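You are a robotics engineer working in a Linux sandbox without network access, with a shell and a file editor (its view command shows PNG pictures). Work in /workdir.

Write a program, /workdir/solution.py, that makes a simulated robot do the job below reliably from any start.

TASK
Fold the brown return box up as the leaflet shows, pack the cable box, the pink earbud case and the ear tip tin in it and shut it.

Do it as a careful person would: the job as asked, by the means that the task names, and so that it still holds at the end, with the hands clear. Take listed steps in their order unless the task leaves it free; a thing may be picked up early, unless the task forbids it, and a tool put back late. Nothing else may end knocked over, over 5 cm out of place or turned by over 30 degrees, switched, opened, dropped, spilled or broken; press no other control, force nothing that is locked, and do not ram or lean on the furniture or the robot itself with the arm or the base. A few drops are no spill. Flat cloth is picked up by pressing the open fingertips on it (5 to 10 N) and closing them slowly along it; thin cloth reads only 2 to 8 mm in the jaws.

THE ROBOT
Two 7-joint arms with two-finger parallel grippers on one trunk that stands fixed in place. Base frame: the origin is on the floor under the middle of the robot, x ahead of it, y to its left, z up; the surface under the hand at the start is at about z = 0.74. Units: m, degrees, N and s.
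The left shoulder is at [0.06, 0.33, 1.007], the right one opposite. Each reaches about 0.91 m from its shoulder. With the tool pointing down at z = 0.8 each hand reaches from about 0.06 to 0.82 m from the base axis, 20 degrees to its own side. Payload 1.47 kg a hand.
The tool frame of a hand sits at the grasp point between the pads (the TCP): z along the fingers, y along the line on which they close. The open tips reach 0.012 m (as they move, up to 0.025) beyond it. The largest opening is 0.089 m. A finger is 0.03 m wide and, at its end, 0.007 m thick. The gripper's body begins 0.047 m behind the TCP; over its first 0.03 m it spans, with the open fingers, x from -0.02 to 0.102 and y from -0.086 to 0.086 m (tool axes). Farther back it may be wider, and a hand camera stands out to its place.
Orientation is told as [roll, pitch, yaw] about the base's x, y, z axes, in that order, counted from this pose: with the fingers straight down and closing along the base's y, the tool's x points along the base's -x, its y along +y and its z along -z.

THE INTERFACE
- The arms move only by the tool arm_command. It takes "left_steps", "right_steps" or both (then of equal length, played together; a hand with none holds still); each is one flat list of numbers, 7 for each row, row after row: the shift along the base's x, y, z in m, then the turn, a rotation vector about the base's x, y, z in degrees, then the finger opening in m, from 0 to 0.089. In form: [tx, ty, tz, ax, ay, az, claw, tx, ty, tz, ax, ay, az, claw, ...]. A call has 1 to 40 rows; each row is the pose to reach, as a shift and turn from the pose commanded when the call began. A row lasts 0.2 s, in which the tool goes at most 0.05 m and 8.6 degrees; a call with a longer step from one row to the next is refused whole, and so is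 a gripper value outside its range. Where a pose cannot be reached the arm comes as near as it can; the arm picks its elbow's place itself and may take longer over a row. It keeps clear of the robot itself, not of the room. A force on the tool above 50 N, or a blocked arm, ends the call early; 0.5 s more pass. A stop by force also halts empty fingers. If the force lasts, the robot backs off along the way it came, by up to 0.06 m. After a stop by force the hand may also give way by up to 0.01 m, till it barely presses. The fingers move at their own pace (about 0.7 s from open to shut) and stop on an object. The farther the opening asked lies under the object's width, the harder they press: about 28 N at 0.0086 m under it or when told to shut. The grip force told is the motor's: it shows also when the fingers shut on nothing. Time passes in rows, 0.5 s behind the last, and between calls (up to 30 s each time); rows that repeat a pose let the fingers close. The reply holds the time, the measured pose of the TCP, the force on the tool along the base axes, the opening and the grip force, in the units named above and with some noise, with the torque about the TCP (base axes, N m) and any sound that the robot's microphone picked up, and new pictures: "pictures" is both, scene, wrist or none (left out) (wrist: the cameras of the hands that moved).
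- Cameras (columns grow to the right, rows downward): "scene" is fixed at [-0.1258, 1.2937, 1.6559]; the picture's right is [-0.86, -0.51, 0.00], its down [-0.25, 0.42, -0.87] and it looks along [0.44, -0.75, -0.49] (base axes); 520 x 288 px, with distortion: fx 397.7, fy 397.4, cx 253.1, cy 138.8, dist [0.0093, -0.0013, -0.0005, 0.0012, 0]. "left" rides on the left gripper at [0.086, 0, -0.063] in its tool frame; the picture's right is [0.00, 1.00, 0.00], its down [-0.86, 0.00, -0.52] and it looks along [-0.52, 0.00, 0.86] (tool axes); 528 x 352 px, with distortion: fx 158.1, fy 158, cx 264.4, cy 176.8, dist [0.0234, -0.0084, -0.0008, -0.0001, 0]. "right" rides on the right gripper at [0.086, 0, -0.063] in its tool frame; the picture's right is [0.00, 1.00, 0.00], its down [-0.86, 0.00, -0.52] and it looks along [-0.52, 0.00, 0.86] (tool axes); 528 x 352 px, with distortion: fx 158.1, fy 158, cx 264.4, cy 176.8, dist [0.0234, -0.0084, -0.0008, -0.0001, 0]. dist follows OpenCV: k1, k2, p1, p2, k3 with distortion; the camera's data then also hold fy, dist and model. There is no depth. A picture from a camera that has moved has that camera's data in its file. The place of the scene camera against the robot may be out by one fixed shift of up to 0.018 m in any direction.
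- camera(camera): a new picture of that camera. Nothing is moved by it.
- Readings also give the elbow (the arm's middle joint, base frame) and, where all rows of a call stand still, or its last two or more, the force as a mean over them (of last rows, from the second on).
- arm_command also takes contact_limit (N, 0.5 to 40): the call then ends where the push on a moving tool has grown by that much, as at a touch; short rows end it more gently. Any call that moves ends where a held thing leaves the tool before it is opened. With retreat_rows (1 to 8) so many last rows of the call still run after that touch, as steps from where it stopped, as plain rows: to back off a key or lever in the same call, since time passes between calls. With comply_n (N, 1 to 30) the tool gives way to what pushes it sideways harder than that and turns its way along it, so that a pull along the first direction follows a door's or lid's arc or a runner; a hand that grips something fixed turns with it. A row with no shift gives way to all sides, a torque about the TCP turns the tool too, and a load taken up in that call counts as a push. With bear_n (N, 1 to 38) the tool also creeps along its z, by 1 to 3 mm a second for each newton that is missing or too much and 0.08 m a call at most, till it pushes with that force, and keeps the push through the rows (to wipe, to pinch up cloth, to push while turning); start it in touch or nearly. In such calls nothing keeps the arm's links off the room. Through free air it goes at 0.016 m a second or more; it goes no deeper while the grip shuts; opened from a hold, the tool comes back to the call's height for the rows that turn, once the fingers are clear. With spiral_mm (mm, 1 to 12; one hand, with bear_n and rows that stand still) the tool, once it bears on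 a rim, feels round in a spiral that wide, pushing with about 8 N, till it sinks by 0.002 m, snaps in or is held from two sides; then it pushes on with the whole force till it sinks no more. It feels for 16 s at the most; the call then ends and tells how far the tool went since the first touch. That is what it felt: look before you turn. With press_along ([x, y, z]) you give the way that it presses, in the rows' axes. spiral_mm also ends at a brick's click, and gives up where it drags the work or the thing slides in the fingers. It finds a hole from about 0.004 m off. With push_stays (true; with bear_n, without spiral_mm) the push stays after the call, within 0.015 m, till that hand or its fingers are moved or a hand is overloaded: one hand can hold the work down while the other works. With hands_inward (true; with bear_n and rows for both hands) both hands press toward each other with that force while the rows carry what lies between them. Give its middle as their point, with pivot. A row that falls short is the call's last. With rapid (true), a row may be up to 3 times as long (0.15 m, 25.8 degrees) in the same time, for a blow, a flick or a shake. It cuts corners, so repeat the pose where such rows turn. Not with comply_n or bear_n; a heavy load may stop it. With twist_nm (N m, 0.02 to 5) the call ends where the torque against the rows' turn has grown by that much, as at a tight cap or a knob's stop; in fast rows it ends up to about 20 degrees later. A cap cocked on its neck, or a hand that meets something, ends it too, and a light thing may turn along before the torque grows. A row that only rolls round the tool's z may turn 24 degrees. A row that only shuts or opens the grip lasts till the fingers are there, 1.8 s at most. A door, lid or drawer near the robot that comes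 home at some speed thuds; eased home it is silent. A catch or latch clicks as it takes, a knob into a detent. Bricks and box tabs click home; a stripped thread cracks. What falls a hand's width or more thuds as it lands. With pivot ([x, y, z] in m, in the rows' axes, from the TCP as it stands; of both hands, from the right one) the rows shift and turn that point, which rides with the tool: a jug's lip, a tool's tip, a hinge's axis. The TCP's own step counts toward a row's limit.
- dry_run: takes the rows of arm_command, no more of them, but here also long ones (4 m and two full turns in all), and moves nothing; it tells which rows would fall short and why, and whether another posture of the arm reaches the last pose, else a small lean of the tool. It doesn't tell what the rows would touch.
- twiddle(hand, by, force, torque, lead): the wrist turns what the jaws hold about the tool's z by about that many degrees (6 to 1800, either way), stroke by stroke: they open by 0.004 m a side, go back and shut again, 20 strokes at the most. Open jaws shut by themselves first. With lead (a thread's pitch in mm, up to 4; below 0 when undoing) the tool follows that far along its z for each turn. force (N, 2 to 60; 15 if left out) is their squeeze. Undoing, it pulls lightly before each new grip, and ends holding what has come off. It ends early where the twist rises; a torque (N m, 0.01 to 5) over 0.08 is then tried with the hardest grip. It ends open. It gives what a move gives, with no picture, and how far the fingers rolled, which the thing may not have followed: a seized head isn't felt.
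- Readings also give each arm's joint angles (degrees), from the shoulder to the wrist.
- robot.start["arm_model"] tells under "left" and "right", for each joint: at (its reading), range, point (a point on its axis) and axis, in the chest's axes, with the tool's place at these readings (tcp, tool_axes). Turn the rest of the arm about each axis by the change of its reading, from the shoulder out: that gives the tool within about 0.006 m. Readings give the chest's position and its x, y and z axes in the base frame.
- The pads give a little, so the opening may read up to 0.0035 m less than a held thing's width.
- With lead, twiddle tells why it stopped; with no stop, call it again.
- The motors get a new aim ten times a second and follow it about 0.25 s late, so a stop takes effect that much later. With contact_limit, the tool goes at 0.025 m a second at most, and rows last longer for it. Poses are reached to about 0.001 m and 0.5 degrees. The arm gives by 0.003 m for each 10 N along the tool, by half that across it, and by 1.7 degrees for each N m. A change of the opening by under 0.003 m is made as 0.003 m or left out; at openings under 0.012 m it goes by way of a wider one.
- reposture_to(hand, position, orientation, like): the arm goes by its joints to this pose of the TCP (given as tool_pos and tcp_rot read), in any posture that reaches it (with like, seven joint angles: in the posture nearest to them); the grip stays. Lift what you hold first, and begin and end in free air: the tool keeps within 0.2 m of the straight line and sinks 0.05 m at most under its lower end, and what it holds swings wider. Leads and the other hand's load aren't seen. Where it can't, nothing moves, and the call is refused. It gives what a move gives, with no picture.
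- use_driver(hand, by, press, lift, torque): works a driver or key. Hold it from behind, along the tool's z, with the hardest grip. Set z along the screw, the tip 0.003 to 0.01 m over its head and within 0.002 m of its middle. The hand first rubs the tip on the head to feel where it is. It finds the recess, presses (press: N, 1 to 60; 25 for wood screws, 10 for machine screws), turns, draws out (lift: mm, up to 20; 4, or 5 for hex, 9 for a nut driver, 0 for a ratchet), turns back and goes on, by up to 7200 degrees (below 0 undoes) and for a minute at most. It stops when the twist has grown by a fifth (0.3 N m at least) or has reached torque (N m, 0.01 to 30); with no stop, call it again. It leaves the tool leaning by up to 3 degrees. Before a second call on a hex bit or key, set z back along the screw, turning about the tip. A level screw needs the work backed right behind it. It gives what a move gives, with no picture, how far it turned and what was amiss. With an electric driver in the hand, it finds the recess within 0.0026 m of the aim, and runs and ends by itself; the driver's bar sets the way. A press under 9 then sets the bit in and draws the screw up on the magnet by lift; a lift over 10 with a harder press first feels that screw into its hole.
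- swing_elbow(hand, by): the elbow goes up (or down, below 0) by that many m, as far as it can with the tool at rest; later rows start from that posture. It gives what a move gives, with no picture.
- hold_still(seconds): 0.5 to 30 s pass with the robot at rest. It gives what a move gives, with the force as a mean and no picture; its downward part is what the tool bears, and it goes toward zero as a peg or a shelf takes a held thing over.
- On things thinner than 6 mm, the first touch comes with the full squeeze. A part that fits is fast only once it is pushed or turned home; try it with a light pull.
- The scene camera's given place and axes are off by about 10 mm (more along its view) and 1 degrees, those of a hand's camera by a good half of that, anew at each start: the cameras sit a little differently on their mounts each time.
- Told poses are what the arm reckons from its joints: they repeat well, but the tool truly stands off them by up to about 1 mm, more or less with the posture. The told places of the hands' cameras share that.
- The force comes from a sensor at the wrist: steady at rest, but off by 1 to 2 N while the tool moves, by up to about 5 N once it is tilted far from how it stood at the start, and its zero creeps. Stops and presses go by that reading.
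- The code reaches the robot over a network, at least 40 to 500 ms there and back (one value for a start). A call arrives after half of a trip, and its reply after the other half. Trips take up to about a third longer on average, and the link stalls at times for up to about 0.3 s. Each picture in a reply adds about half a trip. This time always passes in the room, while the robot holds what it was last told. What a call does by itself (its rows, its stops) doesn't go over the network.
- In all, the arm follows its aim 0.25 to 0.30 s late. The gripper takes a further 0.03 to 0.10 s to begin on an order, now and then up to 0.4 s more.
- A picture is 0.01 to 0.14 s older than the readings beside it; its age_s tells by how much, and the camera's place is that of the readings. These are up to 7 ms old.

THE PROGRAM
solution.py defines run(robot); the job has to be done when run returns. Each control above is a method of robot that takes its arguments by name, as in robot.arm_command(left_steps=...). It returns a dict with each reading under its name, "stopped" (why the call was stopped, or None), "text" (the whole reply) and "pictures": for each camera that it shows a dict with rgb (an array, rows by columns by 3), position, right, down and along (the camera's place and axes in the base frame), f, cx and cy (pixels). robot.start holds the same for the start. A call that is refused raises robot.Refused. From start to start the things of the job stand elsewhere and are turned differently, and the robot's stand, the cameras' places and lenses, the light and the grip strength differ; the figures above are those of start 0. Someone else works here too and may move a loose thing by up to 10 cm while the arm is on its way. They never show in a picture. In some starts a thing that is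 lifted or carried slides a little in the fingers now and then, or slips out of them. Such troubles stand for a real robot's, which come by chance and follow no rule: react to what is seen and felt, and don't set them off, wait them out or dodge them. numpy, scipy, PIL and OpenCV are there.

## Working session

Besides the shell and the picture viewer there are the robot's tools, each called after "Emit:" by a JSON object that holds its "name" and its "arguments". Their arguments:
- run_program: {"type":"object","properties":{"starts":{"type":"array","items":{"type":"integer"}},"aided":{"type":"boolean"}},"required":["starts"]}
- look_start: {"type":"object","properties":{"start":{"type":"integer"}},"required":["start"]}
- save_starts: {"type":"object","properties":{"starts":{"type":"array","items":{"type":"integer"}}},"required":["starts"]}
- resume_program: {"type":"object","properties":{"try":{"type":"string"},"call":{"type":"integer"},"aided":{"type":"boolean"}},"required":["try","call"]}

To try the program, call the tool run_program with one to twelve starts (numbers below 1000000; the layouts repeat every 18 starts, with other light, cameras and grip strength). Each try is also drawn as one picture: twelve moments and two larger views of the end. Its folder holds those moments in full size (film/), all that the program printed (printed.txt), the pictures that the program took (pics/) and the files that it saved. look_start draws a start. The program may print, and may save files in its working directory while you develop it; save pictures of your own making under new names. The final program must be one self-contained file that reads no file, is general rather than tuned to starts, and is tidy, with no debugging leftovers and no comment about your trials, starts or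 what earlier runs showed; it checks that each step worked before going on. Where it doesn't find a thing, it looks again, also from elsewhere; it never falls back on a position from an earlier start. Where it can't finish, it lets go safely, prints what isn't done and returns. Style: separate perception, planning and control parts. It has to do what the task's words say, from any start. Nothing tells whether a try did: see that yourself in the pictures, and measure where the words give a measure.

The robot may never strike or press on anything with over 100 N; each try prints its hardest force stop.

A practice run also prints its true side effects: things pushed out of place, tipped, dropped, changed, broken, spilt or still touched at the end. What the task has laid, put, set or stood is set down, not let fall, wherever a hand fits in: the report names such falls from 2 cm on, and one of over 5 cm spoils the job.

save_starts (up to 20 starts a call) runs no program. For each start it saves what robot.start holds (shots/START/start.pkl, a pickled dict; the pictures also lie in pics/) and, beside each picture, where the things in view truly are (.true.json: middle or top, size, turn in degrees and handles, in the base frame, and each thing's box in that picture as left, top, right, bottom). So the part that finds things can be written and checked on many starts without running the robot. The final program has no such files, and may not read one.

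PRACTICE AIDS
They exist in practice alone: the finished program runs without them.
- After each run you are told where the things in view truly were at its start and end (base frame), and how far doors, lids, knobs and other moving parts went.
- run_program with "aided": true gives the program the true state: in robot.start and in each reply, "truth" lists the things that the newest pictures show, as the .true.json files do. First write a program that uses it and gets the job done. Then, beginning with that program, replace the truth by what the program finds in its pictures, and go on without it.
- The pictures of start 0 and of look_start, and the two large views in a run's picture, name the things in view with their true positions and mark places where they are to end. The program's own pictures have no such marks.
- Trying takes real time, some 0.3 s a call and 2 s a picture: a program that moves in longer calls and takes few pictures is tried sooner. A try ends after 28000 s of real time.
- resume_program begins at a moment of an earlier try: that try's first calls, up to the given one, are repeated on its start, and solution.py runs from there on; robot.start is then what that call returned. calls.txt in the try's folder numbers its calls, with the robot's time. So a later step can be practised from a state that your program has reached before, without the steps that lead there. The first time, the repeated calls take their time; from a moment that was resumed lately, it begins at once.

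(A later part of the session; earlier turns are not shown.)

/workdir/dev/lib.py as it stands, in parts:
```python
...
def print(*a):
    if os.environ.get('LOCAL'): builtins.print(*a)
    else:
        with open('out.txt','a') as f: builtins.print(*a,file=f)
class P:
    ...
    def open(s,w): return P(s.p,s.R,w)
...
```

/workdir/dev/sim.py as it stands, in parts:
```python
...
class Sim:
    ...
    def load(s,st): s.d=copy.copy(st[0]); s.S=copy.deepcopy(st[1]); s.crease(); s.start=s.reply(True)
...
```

Emit:
{"name": "run_program", "arguments": {"starts": [108,109,110,111,112,113,114,115,116], "aided": true}}

```text
start 108: the program ran to its end; ended at 9 s after 3 calls; force stops 0; side effects: none; picture: runs/040_start108/film.png
truly, at the start (base frame, m): brown return box middle [0.584, 0.054, 0.741], turned -83.0 degrees; cable box middle [0.682, -0.189, 0.749], turned -42.0 degrees; brown return box inside top [0.585, 0.054, 0.743], turned -83.0 degrees; pink earbud case middle [0.472, 0.31, 0.751], turned 129.0 degrees; ear tip tin middle [0.434, -0.07, 0.748], turned -87.0 degrees; brown return box left front ear middle [0.483, 0.16, 0.741], turned to -0.0 degrees (shut 90.0, open 0.0); brown return box right front ear middle [0.51, -0.071, 0.741], turned to 0.0 degrees (shut 90.0, open 0.0); brown return box left side middle [0.57, 0.17, 0.741], turned to 0.0 degrees (shut 90.0, open 0.0); green lead middle [0.469, 0.434, 0.742]; brown return box inner wall middle [0.441, 0.038, 0.741], turned to -0.0 degrees (shut 90.0, open 0.0); brown return box right side middle [0.597, -0.062, 0.741], turned to 0.0 degrees (shut 90.0, open 0.0); brown return box wall top middle [0.469, 0.041, 0.741], turned to -0.0 degrees (shut 90.0, open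 0.0); brown return box front wall middle [0.497, 0.044, 0.741], turned to -0.0 degrees (shut 90.0, open 0.0); green narrow plug middle [0.579, 0.408, 0.744], turned -90.0 degrees; brown return box left back ear middle [0.656, 0.18, 0.741], turned to 0.0 degrees (shut 90.0, open 0.0); green wide plug middle [0.58, 0.46, 0.744], turned -90.0 degrees
truly, at the end (base frame, m): brown return box middle [0.584, 0.054, 0.741], turned -83.0 degrees; cable box middle [0.682, -0.189, 0.749], turned -42.0 degrees; brown return box inside top [0.585, 0.054, 0.743], turned -83.0 degrees; pink earbud case middle [0.472, 0.31, 0.751], turned 129.0 degrees; ear tip tin middle [0.434, -0.07, 0.748], turned -87.0 degrees; brown return box inner wall middle [0.441, 0.038, 0.741], turned to -0.0 degrees (shut 90.0, open 0.0); brown return box wall top middle [0.469, 0.041, 0.741], turned to -0.0 degrees (shut 90.0, open 0.0); brown return box front wall middle [0.497, 0.044, 0.741], turned to -0.0 degrees (shut 90.0, open 0.0); brown return box left front ear middle [0.483, 0.16, 0.741], turned to -0.0 degrees (shut 90.0, open 0.0); brown return box right front ear middle [0.51, -0.071, 0.741], turned to 0.0 degrees (shut 90.0, open 0.0); brown return box left side middle [0.57, 0.17, 0.741], turned to 0.0 degrees (shut 90.0, open 0.0); brown return box right side middle [0.597, -0.062, 0.741], turned to 0.0 degrees (shut 90.0, open 0.0); brown return box back wall middle [0.67, 0.064, 0.741], turned to -0.0 degrees (shut 90.0, open 0.0); brown return box left back ear middle [0.656, 0.18, 0.741], turned to 0.0 degrees (shut 90.0, open 0.0); brown return box right back ear middle [0.682, -0.052, 0.742], turned to 0.0 degrees (shut 90.0, open 0.0); green lead middle [0.469, 0.434, 0.742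]
truly, parts that move: brown return box left front ear turns from 90 (shut) to 0 (open) degrees: -0 at the start, -0 to -0 on the way, -0 at the end; brown return box right front ear turns from 90 (shut) to 0 (open) degrees: 0 at the start, 0 to 0 on the way, 0 at the end; brown return box left side turns from 90 (shut) to 0 (open) degrees: 0 at the start, 0 to 0 on the way, 0 at the end; brown return box inner wall turns from 90 (shut) to 0 (open) degrees: -0 at the start, -0 to -0 on the way, -0 at the end; brown return box right side turns from 90 (shut) to 0 (open) degrees: 0 at the start, 0 to 0 on the way, 0 at the end; brown return box wall top turns from 90 (shut) to 0 (open) degrees: -0 at the start, -0 to -0 on the way, -0 at the end; brown return box front wall turns from 90 (shut) to 0 (open) degrees: -0 at the start, -0 to -0 on the way, -0 at the end; brown return box left back ear turns from 90 (shut) to 0 (open) degrees: 0 at the start, 0 to 0 on the way, 0 at the end

start 109: the program ran to its end; ended at 9 s after 3 calls; force stops 0; side effects: none; picture: runs/040_start109/film.png
truly, at the start (base frame, m): brown return box middle [0.571, 0.039, 0.741], turned -89.0 degrees; cable box middle [0.683, -0.181, 0.749], turned 53.0 degrees; brown return box inside top [0.573, 0.039, 0.743], turned -89.0 degrees; pink earbud case middle [0.429, 0.234, 0.751], turned -5.0 degrees; ear tip tin middle [0.561, -0.183, 0.748], turned -35.0 degrees; brown return box left front ear middle [0.482, 0.154, 0.741], turned to -0.0 degrees (shut 90.0, open 0.0); brown return box right front ear middle [0.485, -0.079, 0.741], turned to -0.0 degrees (shut 90.0, open 0.0); brown return box left side middle [0.57, 0.156, 0.741], turned to 0.0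 degrees (shut 90.0, open 0.0); brown return box inner wall middle [0.428, 0.037, 0.741], turned to -0.0 degrees (shut 90.0, open 0.0); brown return box wall top middle [0.456, 0.038, 0.741], turned to -0.0 degrees (shut 90.0, open 0.0); brown return box front wall middle [0.484, 0.038, 0.741], turned to -0.0 degrees (shut 90.0, open 0.0); brown return box right side middle [0.573, -0.078, 0.741], turned to 0.0 degrees (shut 90.0, open 0.0); brown return box left back ear middle [0.656, 0.156, 0.741], turned to 0.0 degrees (shut 90.0, open 0.0); green lead middle [0.469, 0.434, 0.742]; brown return box right back ear middle [0.659, -0.077, 0.741], turned to 0.0 degrees (shut 90.0, open 0.0); green narrow plug middle [0.579, 0.408, 0.744], turned -90.0 degrees
truly, at the end (base frame, m): brown return box middle [0.571, 0.039, 0.741], turned -89.0 degrees; cable box middle [0.683, -0.181, 0.749], turned 53.0 degrees; brown return box inside top [0.573, 0.039, 0.743], turned -89.0 degrees; pink earbud case middle [0.429, 0.234, 0.751], turned -5.0 degrees; ear tip tin middle [0.561, -0.183, 0.748], turned -35.0 degrees; brown return box inner wall middle [0.428, 0.037, 0.741], turned to -0.0 degrees (shut 90.0, open 0.0); brown return box wall top middle [0.456, 0.038, 0.741], turned to -0.0 degrees (shut 90.0, open 0.0); brown return box front wall middle [0.484, 0.038, 0.741], turned to -0.0 degrees (shut 90.0, open 0.0); brown return box left front ear middle [0.482, 0.154, 0.741], turned to -0.0 degrees (shut 90.0, open 0.0); brown return box right front ear middle [0.485, -0.079, 0.741], turned to -0.0 degrees (shut 90.0, open 0.0); brown return box left side middle [0.57, 0.156, 0.741], turned to 0.0 degrees (shut 90.0, open 0.0); brown return box right side middle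 [0.573, -0.078, 0.741], turned to 0.0 degrees (shut 90.0, open 0.0); brown return box back wall middle [0.658, 0.04, 0.741], turned to -0.0 degrees (shut 90.0, open 0.0); brown return box left back ear middle [0.656, 0.156, 0.741], turned to 0.0 degrees (shut 90.0, open 0.0); brown return box right back ear middle [0.659, -0.077, 0.741], turned to 0.0 degrees (shut 90.0, open 0.0); brown return box lid middle [0.739, 0.041, 0.741], turned to -0.0 degrees (shut 90.0, open 0.0)
truly, parts that move: brown return box left front ear turns from 90 (shut) to 0 (open) degrees: -0 at the start, -0 to -0 on the way, -0 at the end; brown return box right front ear turns from 90 (shut) to 0 (open) degrees: -0 at the start, -0 to -0 on the way, -0 at the end; brown return box left side turns from 90 (shut) to 0 (open) degrees: 0 at the start, 0 to 0 on the way, 0 at the end; brown return box inner wall turns from 90 (shut) to 0 (open) degrees: -0 at the start, -0 to -0 on the way, -0 at the end; brown return box wall top turns from 90 (shut) to 0 (open) degrees: -0 at the start, -0 to -0 on the way, -0 at the end; brown return box front wall turns from 90 (shut) to 0 (open) degrees: -0 at the start, -0 to -0 on the way, -0 at the end; brown return box right side turns from 90 (shut) to 0 (open) degrees: 0 at the start, 0 to 0 on the way, 0 at the end; brown return box left back ear turns from 90 (shut) to 0 (open) degrees: 0 at the start, 0 to 0 on the way, 0 at the end

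start 110: the program ran to its end; ended at 9 s after 3 calls; force stops 0; side effects: none; picture: runs/040_start110/film.png
truly, at the start (base frame, m): brown return box middle [0.428, -0.032, 0.741], turned -98.0 degrees; cable box middle [0.369, -0.221, 0.749], turned -45.0 degrees; brown return box inside top [0.429, -0.032, 0.743], turned -98.0 degrees; pink earbud case middle [0.276, 0.256, 0.751], turned 116.0 degrees; ear tip tin middle [0.256, -0.192, 0.748], turned -156.0 degrees; brown return box left back ear middle [0.529, 0.072, 0.741], turned to 0.0 degrees (shut 90.0, open 0.0); brown return box left side middle [0.443, 0.084, 0.741], turned to 0.0 degrees (shut 90.0, open 0.0); brown return box left lid wing middle [0.611, 0.049, 0.741], turned to 0.0 degrees (shut 90.0, open 0.0); brown return box left front ear middle [0.357, 0.095, 0.741], turned to -0.0 degrees (shut 90.0, open 0.0); brown return box back wall middle [0.514, -0.044, 0.741], turned to -0.0 degrees (shut 90.0, open 0.0); brown return box right lid wing middle [0.583, -0.159, 0.741], turned to 0.0 degrees (shut 90.0, open 0.0); brown return box right back ear middle [0.497, -0.159, 0.741], turned to 0.0 degrees (shut 90.0, open 0.0); brown return box lid middle [0.594, -0.055, 0.741], turned to -0.0 degrees (shut 90.0, open 0.0); brown return box front wall middle [0.342, -0.02, 0.741], turned to -0.0 degrees (shut 90.0, open 0.0); repaired phone middle [0.601, 0.402, 0.783], turned -90.0 degrees; brown return box right side middle [0.412, -0.147, 0.741], turned to 0.0 degrees (shut 90.0, open 0.0)
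truly, at the end (base frame, m): brown return box middle [0.428, -0.032, 0.741], turned -98.0 degrees; cable box middle [0.369, -0.221, 0.749], turned -45.0 degrees; brown return box inside top [0.429, -0.032, 0.743], turned -98.0 degrees; pink earbud case middle [0.276, 0.256, 0.751], turned 116.0 degrees; ear tip tin middle [0.256, -0.192, 0.748], turned -156.0 degrees; brown return box right side middle [0.412, -0.147, 0.741], turned to 0.0 degrees (shut 90.0, open 0.0); brown return box left front ear middle [0.357, 0.095, 0.741], turned to -0.0 degrees (shut 90.0, open 0.0); brown return box left side middle [0.443, 0.084, 0.741], turned to 0.0 degrees (shut 90.0, open 0.0); brown return box right front ear middle [0.325, -0.135, 0.741], turned to -0.0 degrees (shut 90.0, open 0.0); brown return box right back ear middle [0.497, -0.159, 0.741], turned to 0.0 degrees (shut 90.0, open 0.0); brown return box front wall middle [0.342, -0.02, 0.741], turned to -0.0 degrees (shut 90.0, open 0.0); brown return box left back ear middle [0.529, 0.072, 0.741], turned to 0.0 degrees (shut 90.0, open 0.0); brown return box wall top middle [0.314, -0.016, 0.741], turned to -0.0 degrees (shut 90.0, open 0.0); brown return box inner wall middle [0.286, -0.013, 0.741], turned to -0.0 degrees (shut 90.0, open 0.0); brown return box back wall middle [0.514, -0.044, 0.741], turned to -0.0 degrees (shut 90.0, open 0.0); brown return box right lid wing middle [0.583, -0.159, 0.741], turned to 0.0 degrees (shut 90.0, open 0.0)
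truly, parts that move: brown return box left back ear turns from 90 (shut) to 0 (open) degrees: 0 at the start, 0 to 0 on the way, 0 at the end; brown return box left side turns from 90 (shut) to 0 (open) degrees: 0 at the start, 0 to 0 on the way, 0 at the end; brown return box left lid wing turns from 90 (shut) to 0 (open) degrees: 0 at the start, 0 to 0 on the way, 0 at the end; brown return box left front ear turns from 90 (shut) to 0 (open) degrees: -0 at the start, -0 to -0 on the way, -0 at the end; brown return box back wall turns from 90 (shut) to 0 (open) degrees: -0 at the start, -0 to -0 on the way, -0 at the end; brown return box right lid wing turns from 90 (shut) to 0 (open) degrees: 0 at the start, 0 to 0 on the way, 0 at the end; brown return box right back ear turns from 90 (shut) to 0 (open) degrees: 0 at the start, 0 to 0 on the way, 0 at the end; brown return box lid turns from 90 (shut) to 0 (open) degrees: -0 at the start, -0 to -0 on the way, -0 at the end

start 111: the program ran to its end; ended at 9 s after 3 calls; force stops 0; side effects: none; picture: runs/040_start111/film.png
truly, at the start (base frame, m): brown return box middle [0.371, -0.061, 0.741], turned -98.0 degrees; cable box middle [0.463, -0.267, 0.749], turned 150.0 degrees; brown return box inside top [0.372, -0.061, 0.743], turned -98.0 degrees; pink earbud case middle [0.326, 0.202, 0.751], turned 140.0 degrees; ear tip tin middle [0.357, -0.26, 0.748], turned 70.0 degrees; brown return box left back ear middle [0.472, 0.042, 0.741], turned to 0.0 degrees (shut 90.0, open 0.0); brown return box left lid wing middle [0.555, 0.019, 0.741], turned to 0.0 degrees (shut 90.0, open 0.0); brown return box left side middle [0.387, 0.054, 0.741], turned to 0.0 degrees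 (shut 90.0, open 0.0); brown return box back wall middle [0.457, -0.073, 0.741], turned to -0.0 degrees (shut 90.0, open 0.0); brown return box lid middle [0.537, -0.085, 0.741], turned to -0.0 degrees (shut 90.0, open 0.0); brown return box left front ear middle [0.301, 0.067, 0.741], turned to -0.0 degrees (shut 90.0, open 0.0); brown return box lid flap middle [0.613, -0.096, 0.741], turned to -0.0 degrees (shut 90.0, open 0.0); green narrow plug middle [0.479, 0.308, 0.744], turned -90.0 degrees; brown return box front wall middle [0.285, -0.049, 0.741], turned to -0.0 degrees (shut 90.0, open 0.0); repaired phone middle [0.651, 0.302, 0.783], turned -90.0 degrees; brown return box right back ear middle [0.44, -0.189, 0.741], turned to 0.0 degrees (shut 90.0, open 0.0)
truly, at the end (base frame, m): brown return box middle [0.371, -0.061, 0.741], turned -98.0 degrees; cable box middle [0.463, -0.267, 0.749], turned 150.0 degrees; brown return box inside top [0.372, -0.061, 0.743], turned -98.0 degrees; pink earbud case middle [0.326, 0.202, 0.751], turned 140.0 degrees; ear tip tin middle [0.357, -0.26, 0.748], turned 70.0 degrees; brown return box left side middle [0.387, 0.054, 0.741], turned to 0.0 degrees (shut 90.0, open 0.0); brown return box right side middle [0.354, -0.177, 0.741], turned to 0.0 degrees (shut 90.0, open 0.0); brown return box right back ear middle [0.44, -0.189, 0.741], turned to 0.0 degrees (shut 90.0, open 0.0); brown return box left back ear middle [0.472, 0.042, 0.741], turned to 0.0 degrees (shut 90.0, open 0.0); brown return box left front ear middle [0.301, 0.067, 0.741], turned to -0.0 degrees (shut 90.0, open 0.0); brown return box back wall middle [0.457, -0.073, 0.741], turned to -0.0 degrees (shut 90.0, open 0.0); brown return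 box right lid wing middle [0.525, -0.19, 0.741], turned to 0.0 degrees (shut 90.0, open 0.0); brown return box right front ear middle [0.268, -0.164, 0.741], turned to -0.0 degrees (shut 90.0, open 0.0); brown return box lid middle [0.537, -0.085, 0.741], turned to -0.0 degrees (shut 90.0, open 0.0); brown return box front wall middle [0.285, -0.049, 0.741], turned to -0.0 degrees (shut 90.0, open 0.0); brown return box left lid wing middle [0.555, 0.019, 0.741], turned to 0.0 degrees (shut 90.0, open 0.0)
truly, parts that move: brown return box left back ear turns from 90 (shut) to 0 (open) degrees: 0 at the start, 0 to 0 on the way, 0 at the end; brown return box left lid wing turns from 90 (shut) to 0 (open) degrees: 0 at the start, 0 to 0 on the way, 0 at the end; brown return box left side turns from 90 (shut) to 0 (open) degrees: 0 at the start, 0 to 0 on the way, 0 at the end; brown return box back wall turns from 90 (shut) to 0 (open) degrees: -0 at the start, -0 to -0 on the way, -0 at the end; brown return box lid turns from 90 (shut) to 0 (open) degrees: -0 at the start, -0 to -0 on the way, -0 at the end; brown return box left front ear turns from 90 (shut) to 0 (open) degrees: -0 at the start, -0 to -0 on the way, -0 at the end; brown return box lid flap turns from 90 (shut) to 0 (open) degrees: -0 at the start, -0 to -0 on the way, -0 at the end; brown return box front wall turns from 90 (shut) to 0 (open) degrees: -0 at the start, -0 to -0 on the way, -0 at the end

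start 112: the program ran to its end; ended at 5 s after 3 calls; force stops 0; side effects: none; picture: runs/040_start112/film.png
truly, at the start (base frame, m): brown return box middle [0.539, -0.29, 0.741], turned 173.0 degrees; cable box middle [0.299, -0.355, 0.749], turned -95.0 degrees; brown return box inside top [0.539, -0.292, 0.743], turned 173.0 degrees; pink earbud case middle [0.302, -0.034, 0.751], turned 0.0 degrees; ear tip tin middle [0.35, -0.214, 0.748], turned 44.0 degrees; brown return box right lid wing middle [0.414, -0.448, 0.741], turned to 0.0 degrees (shut 90.0, open 0.0); brown return box right front ear middle [0.434, -0.19, 0.741], turned to -0.0 degrees (shut 90.0, open 0.0); brown return box inner wall middle [0.556, -0.148, 0.741], turned to 0.0 degrees (shut 90.0, open 0.0); brown return box lid flap middle [0.51, -0.534, 0.741], turned to -0.0 degrees (shut 90.0, open 0.0); brown return box wall top middle [0.553, -0.176, 0.741], turned to 0.0 degrees (shut 90.0, open 0.0); brown return box right back ear middle [0.413, -0.362, 0.741], turned to 0.0 degrees (shut 90.0, open 0.0); brown return box lid middle [0.519, -0.457, 0.741], turned to -0.0 degrees (shut 90.0, open 0.0); brown return box front wall middle [0.549, -0.204, 0.741], turned to -0.0 degrees (shut 90.0, open 0.0); duster middle [0.432, -0.716, 0.761], its own corners [[0.391, -0.634, 0.751], [0.43, -0.686, 0.741], [0.533, -0.773, 0.754], [0.397, -0.642, 0.762]], 21% lying open; brown return box right side middle [0.423, -0.276, 0.741], turned to -0.0 degrees (shut 90.0, open 0.0); brown return box back wall middle [0.529, -0.376, 0.741], turned to -0.0 degrees (shut 90.0, open 0.0)
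truly, at the end (base frame, m): brown return box middle [0.539, -0.29, 0.741], turned 173.0 degrees; cable box middle [0.299, -0.355, 0.749], turned -95.0 degrees; brown return box inside top [0.539, -0.292, 0.743], turned 173.0 degrees; pink earbud case middle [0.302, -0.034, 0.751], turned 0.0 degrees; ear tip tin middle [0.35, -0.214, 0.748], turned 44.0 degrees; brown return box right side middle [0.423, -0.276, 0.741], turned to -0.0 degrees (shut 90.0, open 0.0); brown return box right back ear middle [0.413, -0.362, 0.741], turned to 0.0 degrees (shut 90.0, open 0.0); brown return box right front ear middle [0.434, -0.19, 0.741], turned to -0.0 degrees (shut 90.0, open 0.0); brown return box back wall middle [0.529, -0.376, 0.741], turned to -0.0 degrees (shut 90.0, open 0.0); repaired phone middle [0.601, 0.252, 0.783], turned -90.0 degrees; brown return box front wall middle [0.549, -0.204, 0.741], turned to -0.0 degrees (shut 90.0, open 0.0); brown return box right lid wing middle [0.414, -0.448, 0.741], turned to 0.0 degrees (shut 90.0, open 0.0); green narrow plug middle [0.429, 0.258, 0.744], turned -90.0 degrees; brown return box wall top middle [0.553, -0.176, 0.741], turned to 0.0 degrees (shut 90.0, open 0.0); brown return box lid middle [0.519, -0.457, 0.741], turned to -0.0 degrees (shut 90.0, open 0.0); brown return box inner wall middle [0.556, -0.148, 0.741], turned to 0.0 degrees (shut 90.0, open 0.0)
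truly, parts that move: brown return box right lid wing turns from 90 (shut) to 0 (open) degrees: 0 at the start, 0 to 0 on the way, 0 at the end; brown return box right front ear turns from 90 (shut) to 0 (open) degrees: -0 at the start, -0 to -0 on the way, -0 at the end; brown return box inner wall turns from 90 (shut) to 0 (open) degrees: 0 at the start, 0 to 0 on the way, 0 at the end; brown return box lid flap turns from 90 (shut) to 0 (open) degrees: -0 at the start, -0 to -0 on the way, -0 at the end; brown return box wall top turns from 90 (shut) to 0 (open) degrees: 0 at the start, 0 to 0 on the way, 0 at the end; brown return box right back ear turns from 90 (shut) to 0 (open) degrees: 0 at the start, 0 to 0 on the way, 0 at the end; brown return box lid turns from 90 (shut) to 0 (open) degrees: -0 at the start, -0 to -0 on the way, -0 at the end; brown return box front wall turns from 90 (shut) to 0 (open) degrees: -0 at the start, -0 to -0 on the way, -0 at the end

start 113: the program ran to its end; ended at 9 s after 3 calls; force stops 0; side effects: none; picture: runs/040_start113/film.png
truly, at the start (base frame, m): brown return box middle [0.447, -0.126, 0.741], turned -57.0 degrees; cable box middle [0.445, -0.359, 0.749], turned -34.0 degrees; brown return box inside top [0.448, -0.125, 0.743], turned -57.0 degrees; pink earbud case middle [0.405, 0.154, 0.751], turned -12.0 degrees; ear tip tin middle [0.581, -0.331, 0.748], turned 22.0 degrees; brown return box left back ear middle [0.457, 0.019, 0.741], turned to 0.0 degrees (shut 90.0, open 0.0); brown return box left lid wing middle [0.534, 0.055, 0.741], turned to 0.0 degrees (shut 90.0, open 0.0); brown return box left side middle [0.384, -0.028, 0.741], turned to 0.0 degrees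 (shut 90.0, open 0.0); brown return box back wall middle [0.52, -0.079, 0.741], turned to -0.0 degrees (shut 90.0, open 0.0); brown return box lid middle [0.589, -0.035, 0.741], turned to -0.0 degrees (shut 90.0, open 0.0); brown return box left front ear middle [0.31, -0.075, 0.741], turned to -0.0 degrees (shut 90.0, open 0.0); brown return box lid flap middle [0.653, 0.006, 0.741], turned to 0.0 degrees (shut 90.0, open 0.0); brown return box front wall middle [0.374, -0.173, 0.741], turned to -0.0 degrees (shut 90.0, open 0.0); green narrow plug middle [0.529, 0.258, 0.744], turned -90.0 degrees; brown return box right front ear middle [0.436, -0.271, 0.741], turned to -0.0 degrees (shut 90.0, open 0.0); brown return box right lid wing middle [0.648, -0.122, 0.741], turned to 0.0 degrees (shut 90.0, open 0.0)
truly, at the end (base frame, m): brown return box middle [0.447, -0.126, 0.741], turned -57.0 degrees; cable box middle [0.445, -0.359, 0.749], turned -34.0 degrees; brown return box inside top [0.448, -0.125, 0.743], turned -57.0 degrees; pink earbud case middle [0.405, 0.154, 0.751], turned -12.0 degrees; ear tip tin middle [0.581, -0.331, 0.748], turned 22.0 degrees; brown return box front wall middle [0.374, -0.173, 0.741], turned to -0.0 degrees (shut 90.0, open 0.0); brown return box wall top middle [0.35, -0.188, 0.741], turned to -0.0 degrees (shut 90.0, open 0.0); brown return box inner wall middle [0.326, -0.203, 0.741], turned to -0.0 degrees (shut 90.0, open 0.0); brown return box left back ear middle [0.457, 0.019, 0.741], turned to 0.0 degrees (shut 90.0, open 0.0); brown return box right front ear middle [0.436, -0.271, 0.741], turned to -0.0 degrees (shut 90.0, open 0.0); brown return box left side middle [0.384, -0.028, 0.741], turned to 0.0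 degrees (shut 90.0, open 0.0); brown return box left front ear middle [0.31, -0.075, 0.741], turned to -0.0 degrees (shut 90.0, open 0.0); brown return box right side middle [0.51, -0.224, 0.741], turned to -0.0 degrees (shut 90.0, open 0.0); brown return box left lid wing middle [0.534, 0.055, 0.741], turned to 0.0 degrees (shut 90.0, open 0.0); brown return box back wall middle [0.52, -0.079, 0.741], turned to -0.0 degrees (shut 90.0, open 0.0); brown return box right back ear middle [0.582, -0.178, 0.741], turned to 0.0 degrees (shut 90.0, open 0.0)
truly, parts that move: brown return box left back ear turns from 90 (shut) to 0 (open) degrees: 0 at the start, 0 to 0 on the way, 0 at the end; brown return box left lid wing turns from 90 (shut) to 0 (open) degrees: 0 at the start, 0 to 0 on the way, 0 at the end; brown return box left side turns from 90 (shut) to 0 (open) degrees: 0 at the start, 0 to 0 on the way, 0 at the end; brown return box back wall turns from 90 (shut) to 0 (open) degrees: -0 at the start, -0 to -0 on the way, -0 at the end; brown return box lid turns from 90 (shut) to 0 (open) degrees: -0 at the start, -0 to -0 on the way, -0 at the end; brown return box left front ear turns from 90 (shut) to 0 (open) degrees: -0 at the start, -0 to -0 on the way, -0 at the end; brown return box lid flap turns from 90 (shut) to 0 (open) degrees: 0 at the start, 0 to 0 on the way, 0 at the end; brown return box front wall turns from 90 (shut) to 0 (open) degrees: -0 at the start, -0 to -0 on the way, -0 at the end

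start 114: the program ran to its end; ended at 8 s after 3 calls; force stops 0; side effects: none; picture: runs/040_start114/film.png
truly, at the start (base frame, m): brown return box middle [0.467, -0.02, 0.741], turned -91.0 degrees; cable box middle [0.39, -0.194, 0.749], turned -149.0 degrees; brown return box inside top [0.468, -0.02, 0.743], turned -91.0 degrees; pink earbud case middle [0.346, 0.255, 0.751], turned -137.0 degrees; ear tip tin middle [0.297, -0.146, 0.748], turned 17.0 degrees; brown return box left side middle [0.468, 0.096, 0.741], turned to 0.0 degrees (shut 90.0, open 0.0); brown return box right front ear middle [0.378, -0.136, 0.741], turned to -0.0 degrees (shut 90.0, open 0.0); brown return box left front ear middle [0.381, 0.097, 0.741], turned to -0.0 degrees (shut 90.0, open 0.0); brown return box right side middle [0.465, -0.137, 0.741], turned to 0.0 degrees (shut 90.0, open 0.0); brown return box left back ear middle [0.555, 0.095, 0.741], turned to 0.0 degrees (shut 90.0, open 0.0); brown return box right back ear middle [0.551, -0.138, 0.741], turned to 0.0 degrees (shut 90.0, open 0.0); brown return box front wall middle [0.38, -0.019, 0.741], turned to -0.0 degrees (shut 90.0, open 0.0); brown return box wall top middle [0.352, -0.019, 0.741], turned to -0.0 degrees (shut 90.0, open 0.0); brown return box inner wall middle [0.324, -0.018, 0.741], turned to -0.0 degrees (shut 90.0, open 0.0); green narrow plug middle [0.479, 0.358, 0.744], turned -90.0 degrees; brown return box back wall middle [0.554, -0.021, 0.741], turned to -0.0 degrees (shut 90.0, open 0.0)
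truly, at the end (base frame, m): brown return box middle [0.467, -0.02, 0.741], turned -91.0 degrees; cable box middle [0.39, -0.194, 0.749], turned -149.0 degrees; brown return box inside top [0.468, -0.02, 0.743], turned -91.0 degrees; pink earbud case middle [0.346, 0.255, 0.751], turned -137.0 degrees; ear tip tin middle [0.297, -0.146, 0.748], turned 17.0 degrees; brown return box left front ear middle [0.381, 0.097, 0.741], turned to -0.0 degrees (shut 90.0, open 0.0); brown return box right front ear middle [0.378, -0.136, 0.741], turned to -0.0 degrees (shut 90.0, open 0.0); brown return box left side middle [0.468, 0.096, 0.741], turned to 0.0 degrees (shut 90.0, open 0.0); brown return box right side middle [0.465, -0.137, 0.741], turned to 0.0 degrees (shut 90.0, open 0.0); brown return box front wall middle [0.38, -0.019, 0.741], turned to -0.0 degrees (shut 90.0, open 0.0); brown return box wall top middle [0.352, -0.019, 0.741], turned to -0.0 degrees (shut 90.0, open 0.0); brown return box inner wall middle [0.324, -0.018, 0.741], turned to -0.0 degrees (shut 90.0, open 0.0); brown return box right back ear middle [0.551, -0.138, 0.741], turned to 0.0 degrees (shut 90.0, open 0.0); brown return box left back ear middle [0.555, 0.095, 0.741], turned to 0.0 degrees (shut 90.0, open 0.0); brown return box back wall middle [0.554, -0.021, 0.741], turned to -0.0 degrees (shut 90.0, open 0.0); brown return box right lid wing middle [0.636, -0.128, 0.741], turned to 0.0 degrees (shut 90.0, open 0.0)
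truly, parts that move: brown return box left side turns from 90 (shut) to 0 (open) degrees: 0 at the start, 0 to 0 on the way, 0 at the end; brown return box right front ear turns from 90 (shut) to 0 (open) degrees: -0 at the start, -0 to -0 on the way, -0 at the end; brown return box left front ear turns from 90 (shut) to 0 (open) degrees: -0 at the start, -0 to -0 on the way, -0 at the end; brown return box right side turns from 90 (shut) to 0 (open) degrees: 0 at the start, 0 to 0 on the way, 0 at the end; brown return box left back ear turns from 90 (shut) to 0 (open) degrees: 0 at the start, 0 to 0 on the way, 0 at the end; brown return box right back ear turns from 90 (shut) to 0 (open) degrees: 0 at the start, 0 to 0 on the way, 0 at the end; brown return box front wall turns from 90 (shut) to 0 (open) degrees: -0 at the start, -0 to -0 on the way, -0 at the end; brown return box wall top turns from 90 (shut) to 0 (open) degrees: -0 at the start, -0 to -0 on the way, -0 at the end

start 115: the program ran to its end; ended at 9 s after 3 calls; force stops 0; side effects: none; picture: runs/040_start115/film.png
truly, at the start (base frame, m): brown return box middle [0.424, 0.017, 0.741], turned -72.0 degrees; cable box middle [0.414, -0.201, 0.749], turned -50.0 degrees; brown return box inside top [0.426, 0.017, 0.743], turned -72.0 degrees; pink earbud case middle [0.332, 0.221, 0.751], turned -81.0 degrees; ear tip tin middle [0.304, -0.174, 0.748], turned -15.0 degrees; brown return box right side middle [0.46, -0.094, 0.741], turned to 0.0 degrees (shut 90.0, open 0.0); brown return box right back ear middle [0.542, -0.068, 0.741], turned to 0.0 degrees (shut 90.0, open 0.0); brown return box right front ear middle [0.377, -0.121, 0.741], turned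 to -0.0 degrees (shut 90.0, open 0.0); brown return box left back ear middle [0.471, 0.154, 0.741], turned to 0.0 degrees (shut 90.0, open 0.0); brown return box left side middle [0.389, 0.128, 0.741], turned to 0.0 degrees (shut 90.0, open 0.0); brown return box right lid wing middle [0.62, -0.031, 0.741], turned to 0.0 degrees (shut 90.0, open 0.0); brown return box left lid wing middle [0.555, 0.169, 0.741], turned to 0.0 degrees (shut 90.0, open 0.0); brown return box back wall middle [0.507, 0.043, 0.741], turned to -0.0 degrees (shut 90.0, open 0.0); brown return box left front ear middle [0.306, 0.101, 0.741], turned to -0.0 degrees (shut 90.0, open 0.0); brown return box lid middle [0.585, 0.068, 0.741], turned to -0.0 degrees (shut 90.0, open 0.0); brown return box front wall middle [0.342, -0.01, 0.741], turned to -0.0 degrees (shut 90.0, open 0.0)
truly, at the end (base frame, m): brown return box middle [0.424, 0.017, 0.741], turned -72.0 degrees; cable box middle [0.414, -0.201, 0.749], turned -50.0 degrees; brown return box inside top [0.426, 0.017, 0.743], turned -72.0 degrees; pink earbud case middle [0.332, 0.221, 0.751], turned -81.0 degrees; ear tip tin middle [0.304, -0.174, 0.748], turned -15.0 degrees; brown return box left side middle [0.389, 0.128, 0.741], turned to 0.0 degrees (shut 90.0, open 0.0); brown return box right front ear middle [0.377, -0.121, 0.741], turned to -0.0 degrees (shut 90.0, open 0.0); brown return box right side middle [0.46, -0.094, 0.741], turned to 0.0 degrees (shut 90.0, open 0.0); brown return box left front ear middle [0.306, 0.101, 0.741], turned to -0.0 degrees (shut 90.0, open 0.0); brown return box left back ear middle [0.471, 0.154, 0.741], turned to 0.0 degrees (shut 90.0, open 0.0); brown return box front wall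 middle [0.342, -0.01, 0.741], turned to -0.0 degrees (shut 90.0, open 0.0); brown return box back wall middle [0.507, 0.043, 0.741], turned to -0.0 degrees (shut 90.0, open 0.0); brown return box wall top middle [0.315, -0.018, 0.741], turned to -0.0 degrees (shut 90.0, open 0.0); brown return box inner wall middle [0.288, -0.027, 0.741], turned to -0.0 degrees (shut 90.0, open 0.0); brown return box right back ear middle [0.542, -0.068, 0.741], turned to 0.0 degrees (shut 90.0, open 0.0); brown return box left lid wing middle [0.555, 0.169, 0.741], turned to 0.0 degrees (shut 90.0, open 0.0)
truly, parts that move: brown return box right side turns from 90 (shut) to 0 (open) degrees: 0 at the start, 0 to 0 on the way, 0 at the end; brown return box right back ear turns from 90 (shut) to 0 (open) degrees: 0 at the start, 0 to 0 on the way, 0 at the end; brown return box right front ear turns from 90 (shut) to 0 (open) degrees: -0 at the start, -0 to -0 on the way, -0 at the end; brown return box left back ear turns from 90 (shut) to 0 (open) degrees: 0 at the start, 0 to 0 on the way, 0 at the end; brown return box left side turns from 90 (shut) to 0 (open) degrees: 0 at the start, 0 to 0 on the way, 0 at the end; brown return box right lid wing turns from 90 (shut) to 0 (open) degrees: 0 at the start, 0 to 0 on the way, 0 at the end; brown return box left lid wing turns from 90 (shut) to 0 (open) degrees: 0 at the start, 0 to 0 on the way, 0 at the end; brown return box back wall turns from 90 (shut) to 0 (open) degrees: -0 at the start, -0 to -0 on the way, -0 at the end

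start 116: the program ran to its end; ended at 9 s after 3 calls; force stops 0; side effects: none; picture: runs/040_start116/film.png
truly, at the start (base frame, m): brown return box middle [0.431, -0.007, 0.741], turned -63.0 degrees; cable box middle [0.549, -0.223, 0.749], turned 19.0 degrees; brown return box inside top [0.433, -0.006, 0.743], turned -63.0 degrees; pink earbud case middle [0.457, 0.219, 0.751], turned -46.0 degrees; ear tip tin middle [0.652, -0.107, 0.748], turned -77.0 degrees; brown return box left back ear middle [0.455, 0.136, 0.741], turned to 0.0 degrees (shut 90.0, open 0.0); brown return box left side middle [0.378, 0.097, 0.741], turned to 0.0 degrees (shut 90.0, open 0.0); brown return box left lid wing middle [0.535, 0.165, 0.741], turned to 0.0 degrees (shut 90.0, open 0.0); brown return box back wall middle [0.508, 0.033, 0.741], turned to -0.0 degrees (shut 90.0, open 0.0); brown return box lid middle [0.581, 0.07, 0.741], turned to -0.0 degrees (shut 90.0, open 0.0); brown return box left front ear middle [0.3, 0.057, 0.741], turned to -0.0 degrees (shut 90.0, open 0.0); brown return box right front ear middle [0.407, -0.151, 0.741], turned to -0.0 degrees (shut 90.0, open 0.0); brown return box front wall middle [0.354, -0.047, 0.741], turned to -0.0 degrees (shut 90.0, open 0.0); brown return box right side middle [0.485, -0.111, 0.741], turned to -0.0 degrees (shut 90.0, open 0.0); brown return box lid flap middle [0.649, 0.105, 0.741], turned to 0.0 degrees (shut 90.0, open 0.0); brown return box wall top middle [0.329, -0.06, 0.741], turned to -0.0 degrees (shut 90.0, open 0.0)
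truly, at the end (base frame, m): brown return box middle [0.431, -0.007, 0.741], turned -63.0 degrees; cable box middle [0.549, -0.223, 0.749], turned 19.0 degrees; brown return box inside top [0.433, -0.006, 0.743], turned -63.0 degrees; pink earbud case middle [0.457, 0.219, 0.751], turned -46.0 degrees; ear tip tin middle [0.652, -0.107, 0.748], turned -77.0 degrees; brown return box right front ear middle [0.407, -0.151, 0.741], turned to -0.0 degrees (shut 90.0, open 0.0); brown return box left side middle [0.378, 0.097, 0.741], turned to 0.0 degrees (shut 90.0, open 0.0); brown return box left back ear middle [0.455, 0.136, 0.741], turned to 0.0 degrees (shut 90.0, open 0.0); brown return box right side middle [0.485, -0.111, 0.741], turned to -0.0 degrees (shut 90.0, open 0.0); brown return box left front ear middle [0.3, 0.057, 0.741], turned to -0.0 degrees (shut 90.0, open 0.0); brown return box front wall middle [0.354, -0.047, 0.741], turned to -0.0 degrees (shut 90.0, open 0.0); brown return box wall top middle [0.329, -0.06, 0.741], turned to -0.0 degrees (shut 90.0, open 0.0); brown return box back wall middle [0.508, 0.033, 0.741], turned to -0.0 degrees (shut 90.0, open 0.0); brown return box inner wall middle [0.304, -0.072, 0.741], turned to -0.0 degrees (shut 90.0, open 0.0); brown return box left lid wing middle [0.535, 0.165, 0.741], turned to 0.0 degrees (shut 90.0, open 0.0); brown return box lid middle [0.581, 0.07, 0.741], turned to -0.0 degrees (shut 90.0, open 0.0)
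truly, parts that move: brown return box left back ear turns from 90 (shut) to 0 (open) degrees: 0 at the start, 0 to 0 on the way, 0 at the end; brown return box left side turns from 90 (shut) to 0 (open) degrees: 0 at the start, 0 to 0 on the way, 0 at the end; brown return box left lid wing turns from 90 (shut) to 0 (open) degrees: 0 at the start, 0 to 0 on the way, 0 at the end; brown return box back wall turns from 90 (shut) to 0 (open) degrees: -0 at the start, -0 to -0 on the way, -0 at the end; brown return box lid turns from 90 (shut) to 0 (open) degrees: -0 at the start, -0 to -0 on the way, -0 at the end; brown return box left front ear turns from 90 (shut) to 0 (open) degrees: -0 at the start, -0 to -0 on the way, -0 at the end; brown return box right front ear turns from 90 (shut) to 0 (open) degrees: -0 at the start, -0 to -0 on the way, -0 at the end; brown return box front wall turns from 90 (shut) to 0 (open) degrees: -0 at the start, -0 to -0 on the way, -0 at the end
```

```bash
cd /workdir; ls -l --time-style=full-iso runs/04*/survey.pkl runs/04*/film.png | awk '{print $7,$9}' | cut -c1-8,19-
```

```text
00:00:00 runs/040_start108/film.png
11:02:56 runs/040_start108/survey.pkl
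00:00:00 runs/040_start109/film.png
11:02:14 runs/040_start109/survey.pkl
00:00:00 runs/040_start110/film.png
11:03:31 runs/040_start110/survey.pkl
00:00:00 runs/040_start111/film.png
11:02:13 runs/040_start111/survey.pkl
00:00:00 runs/040_start112/film.png
11:02:10 runs/040_start112/survey.pkl
00:00:00 runs/040_start113/film.png
11:02:13 runs/040_start113/survey.pkl
00:00:00 runs/040_start114/film.png
11:02:54 runs/040_start114/survey.pkl
00:00:00 runs/040_start115/film.png
11:02:56 runs/040_start115/survey.pkl
00:00:00 runs/040_start116/film.png
11:02:58 runs/040_start116/survey.pkl
```

```bash
cd /workdir
cat runs/040_start112/out.txt; python3 - <<'E'
import pickle,cv2,numpy as np
for k in (108,112):
    V=pickle.load(open(f'/workdir/runs/040_start{k}/survey.pkl','rb'))
    print(k,[ (v['left_tool_pos'],v['left_tcp_rot'],v['right_tool_pos'],v['right_tcp_rot']) for v in V[:2]], V[0]['left_joint angles'],V[0]['right_joint angles'])
print({k:(v if k!='rgb' else v.shape) for k,v in V[1]['pictures']['left'].items()})
rows=[]
for k in (108,111):
    V=pickle.load(open(f'/workdir/runs/040_start{k}/survey.pkl','rb'))
    for h in ('left','right'): rows.append(np.hstack([cv2.resize(v['pictures'][h]['rgb'][...,::-1],None,fx=.7,fy=.7,interpolation=cv2.INTER_AREA) for v in V]))
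cv2.imwrite('/workdir/v/f.png',np.vstack(rows))
E
```

```text
#1 !! ['right hand out of reach, approached as far as the arm can: row 9 (row 9: joint 7 at its end (1 is at the shoulder); short by 0.026 m and 7.0 degrees)']
#2 !! ['right hand out of reach, approached as far as the arm can: row 1 (row 1: joint 7 at its end (1 is at the shoulder); short by 0.011 m and 8.0 degrees)']
#3 !! ['right hand out of reach, approached as far as the arm can: row 1 (row 1: joint 7 at its end (1 is at the shoulder); short by 0.01 m and 8.0 degrees)']
108 [([0.3943, 0.2421, 1.0622], [0.0, 0.0, 0.0], [0.4325, -0.1645, 1.0745], [0.0, -0.1, 0.0]), ([0.4795, 0.17, 1.0096], [-0.2, -0.2, 90.2], [0.4807, -0.2006, 1.0102], [-0.3, 0.0, -90.0])] [35.6, -27.3, -16.4, 126.1, -7.5, 80.4, -157.7] [84.8, -23.7, -49.4, 113.2, -18.0, 83.1, -139.9]
112 [([0.4539, -0.0902, 1.0392], [0.0, 0.0, 0.0], [0.3686, -0.506, 1.0317], [0.0, 0.0, 0.0]), ([0.4733, 0.1052, 1.0171], [-0.2, 0.1, 67.6], [0.4438, -0.301, 1.0164], [-0.2, -0.1, -60.2])] [35.8, 20.5, 14.2, 79.2, -5.0, 80.9, -130.1] [-60.8, -27.1, 25.4, 129.4, 11.7, 75.8, 139.2]
{'position': array([0.4417, 0.025 , 1.0801]), 'right': array([-0.925 ,  0.3798, -0.0025]), 'down': array([0.3244, 0.7936, 0.5146]), 'along': array([ 0.1975,  0.4752, -0.8574]), 'f': 158.1, 'cx': 264.4, 'cy': 176.8, 'fy': 158.0, 'dist': array([ 0.0234, -0.0084, -0.0008, -0.0001,  0.    ]), 'model': 'radial', 'age_s': 0.087, 'rgb': (352, 528, 3)}
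```

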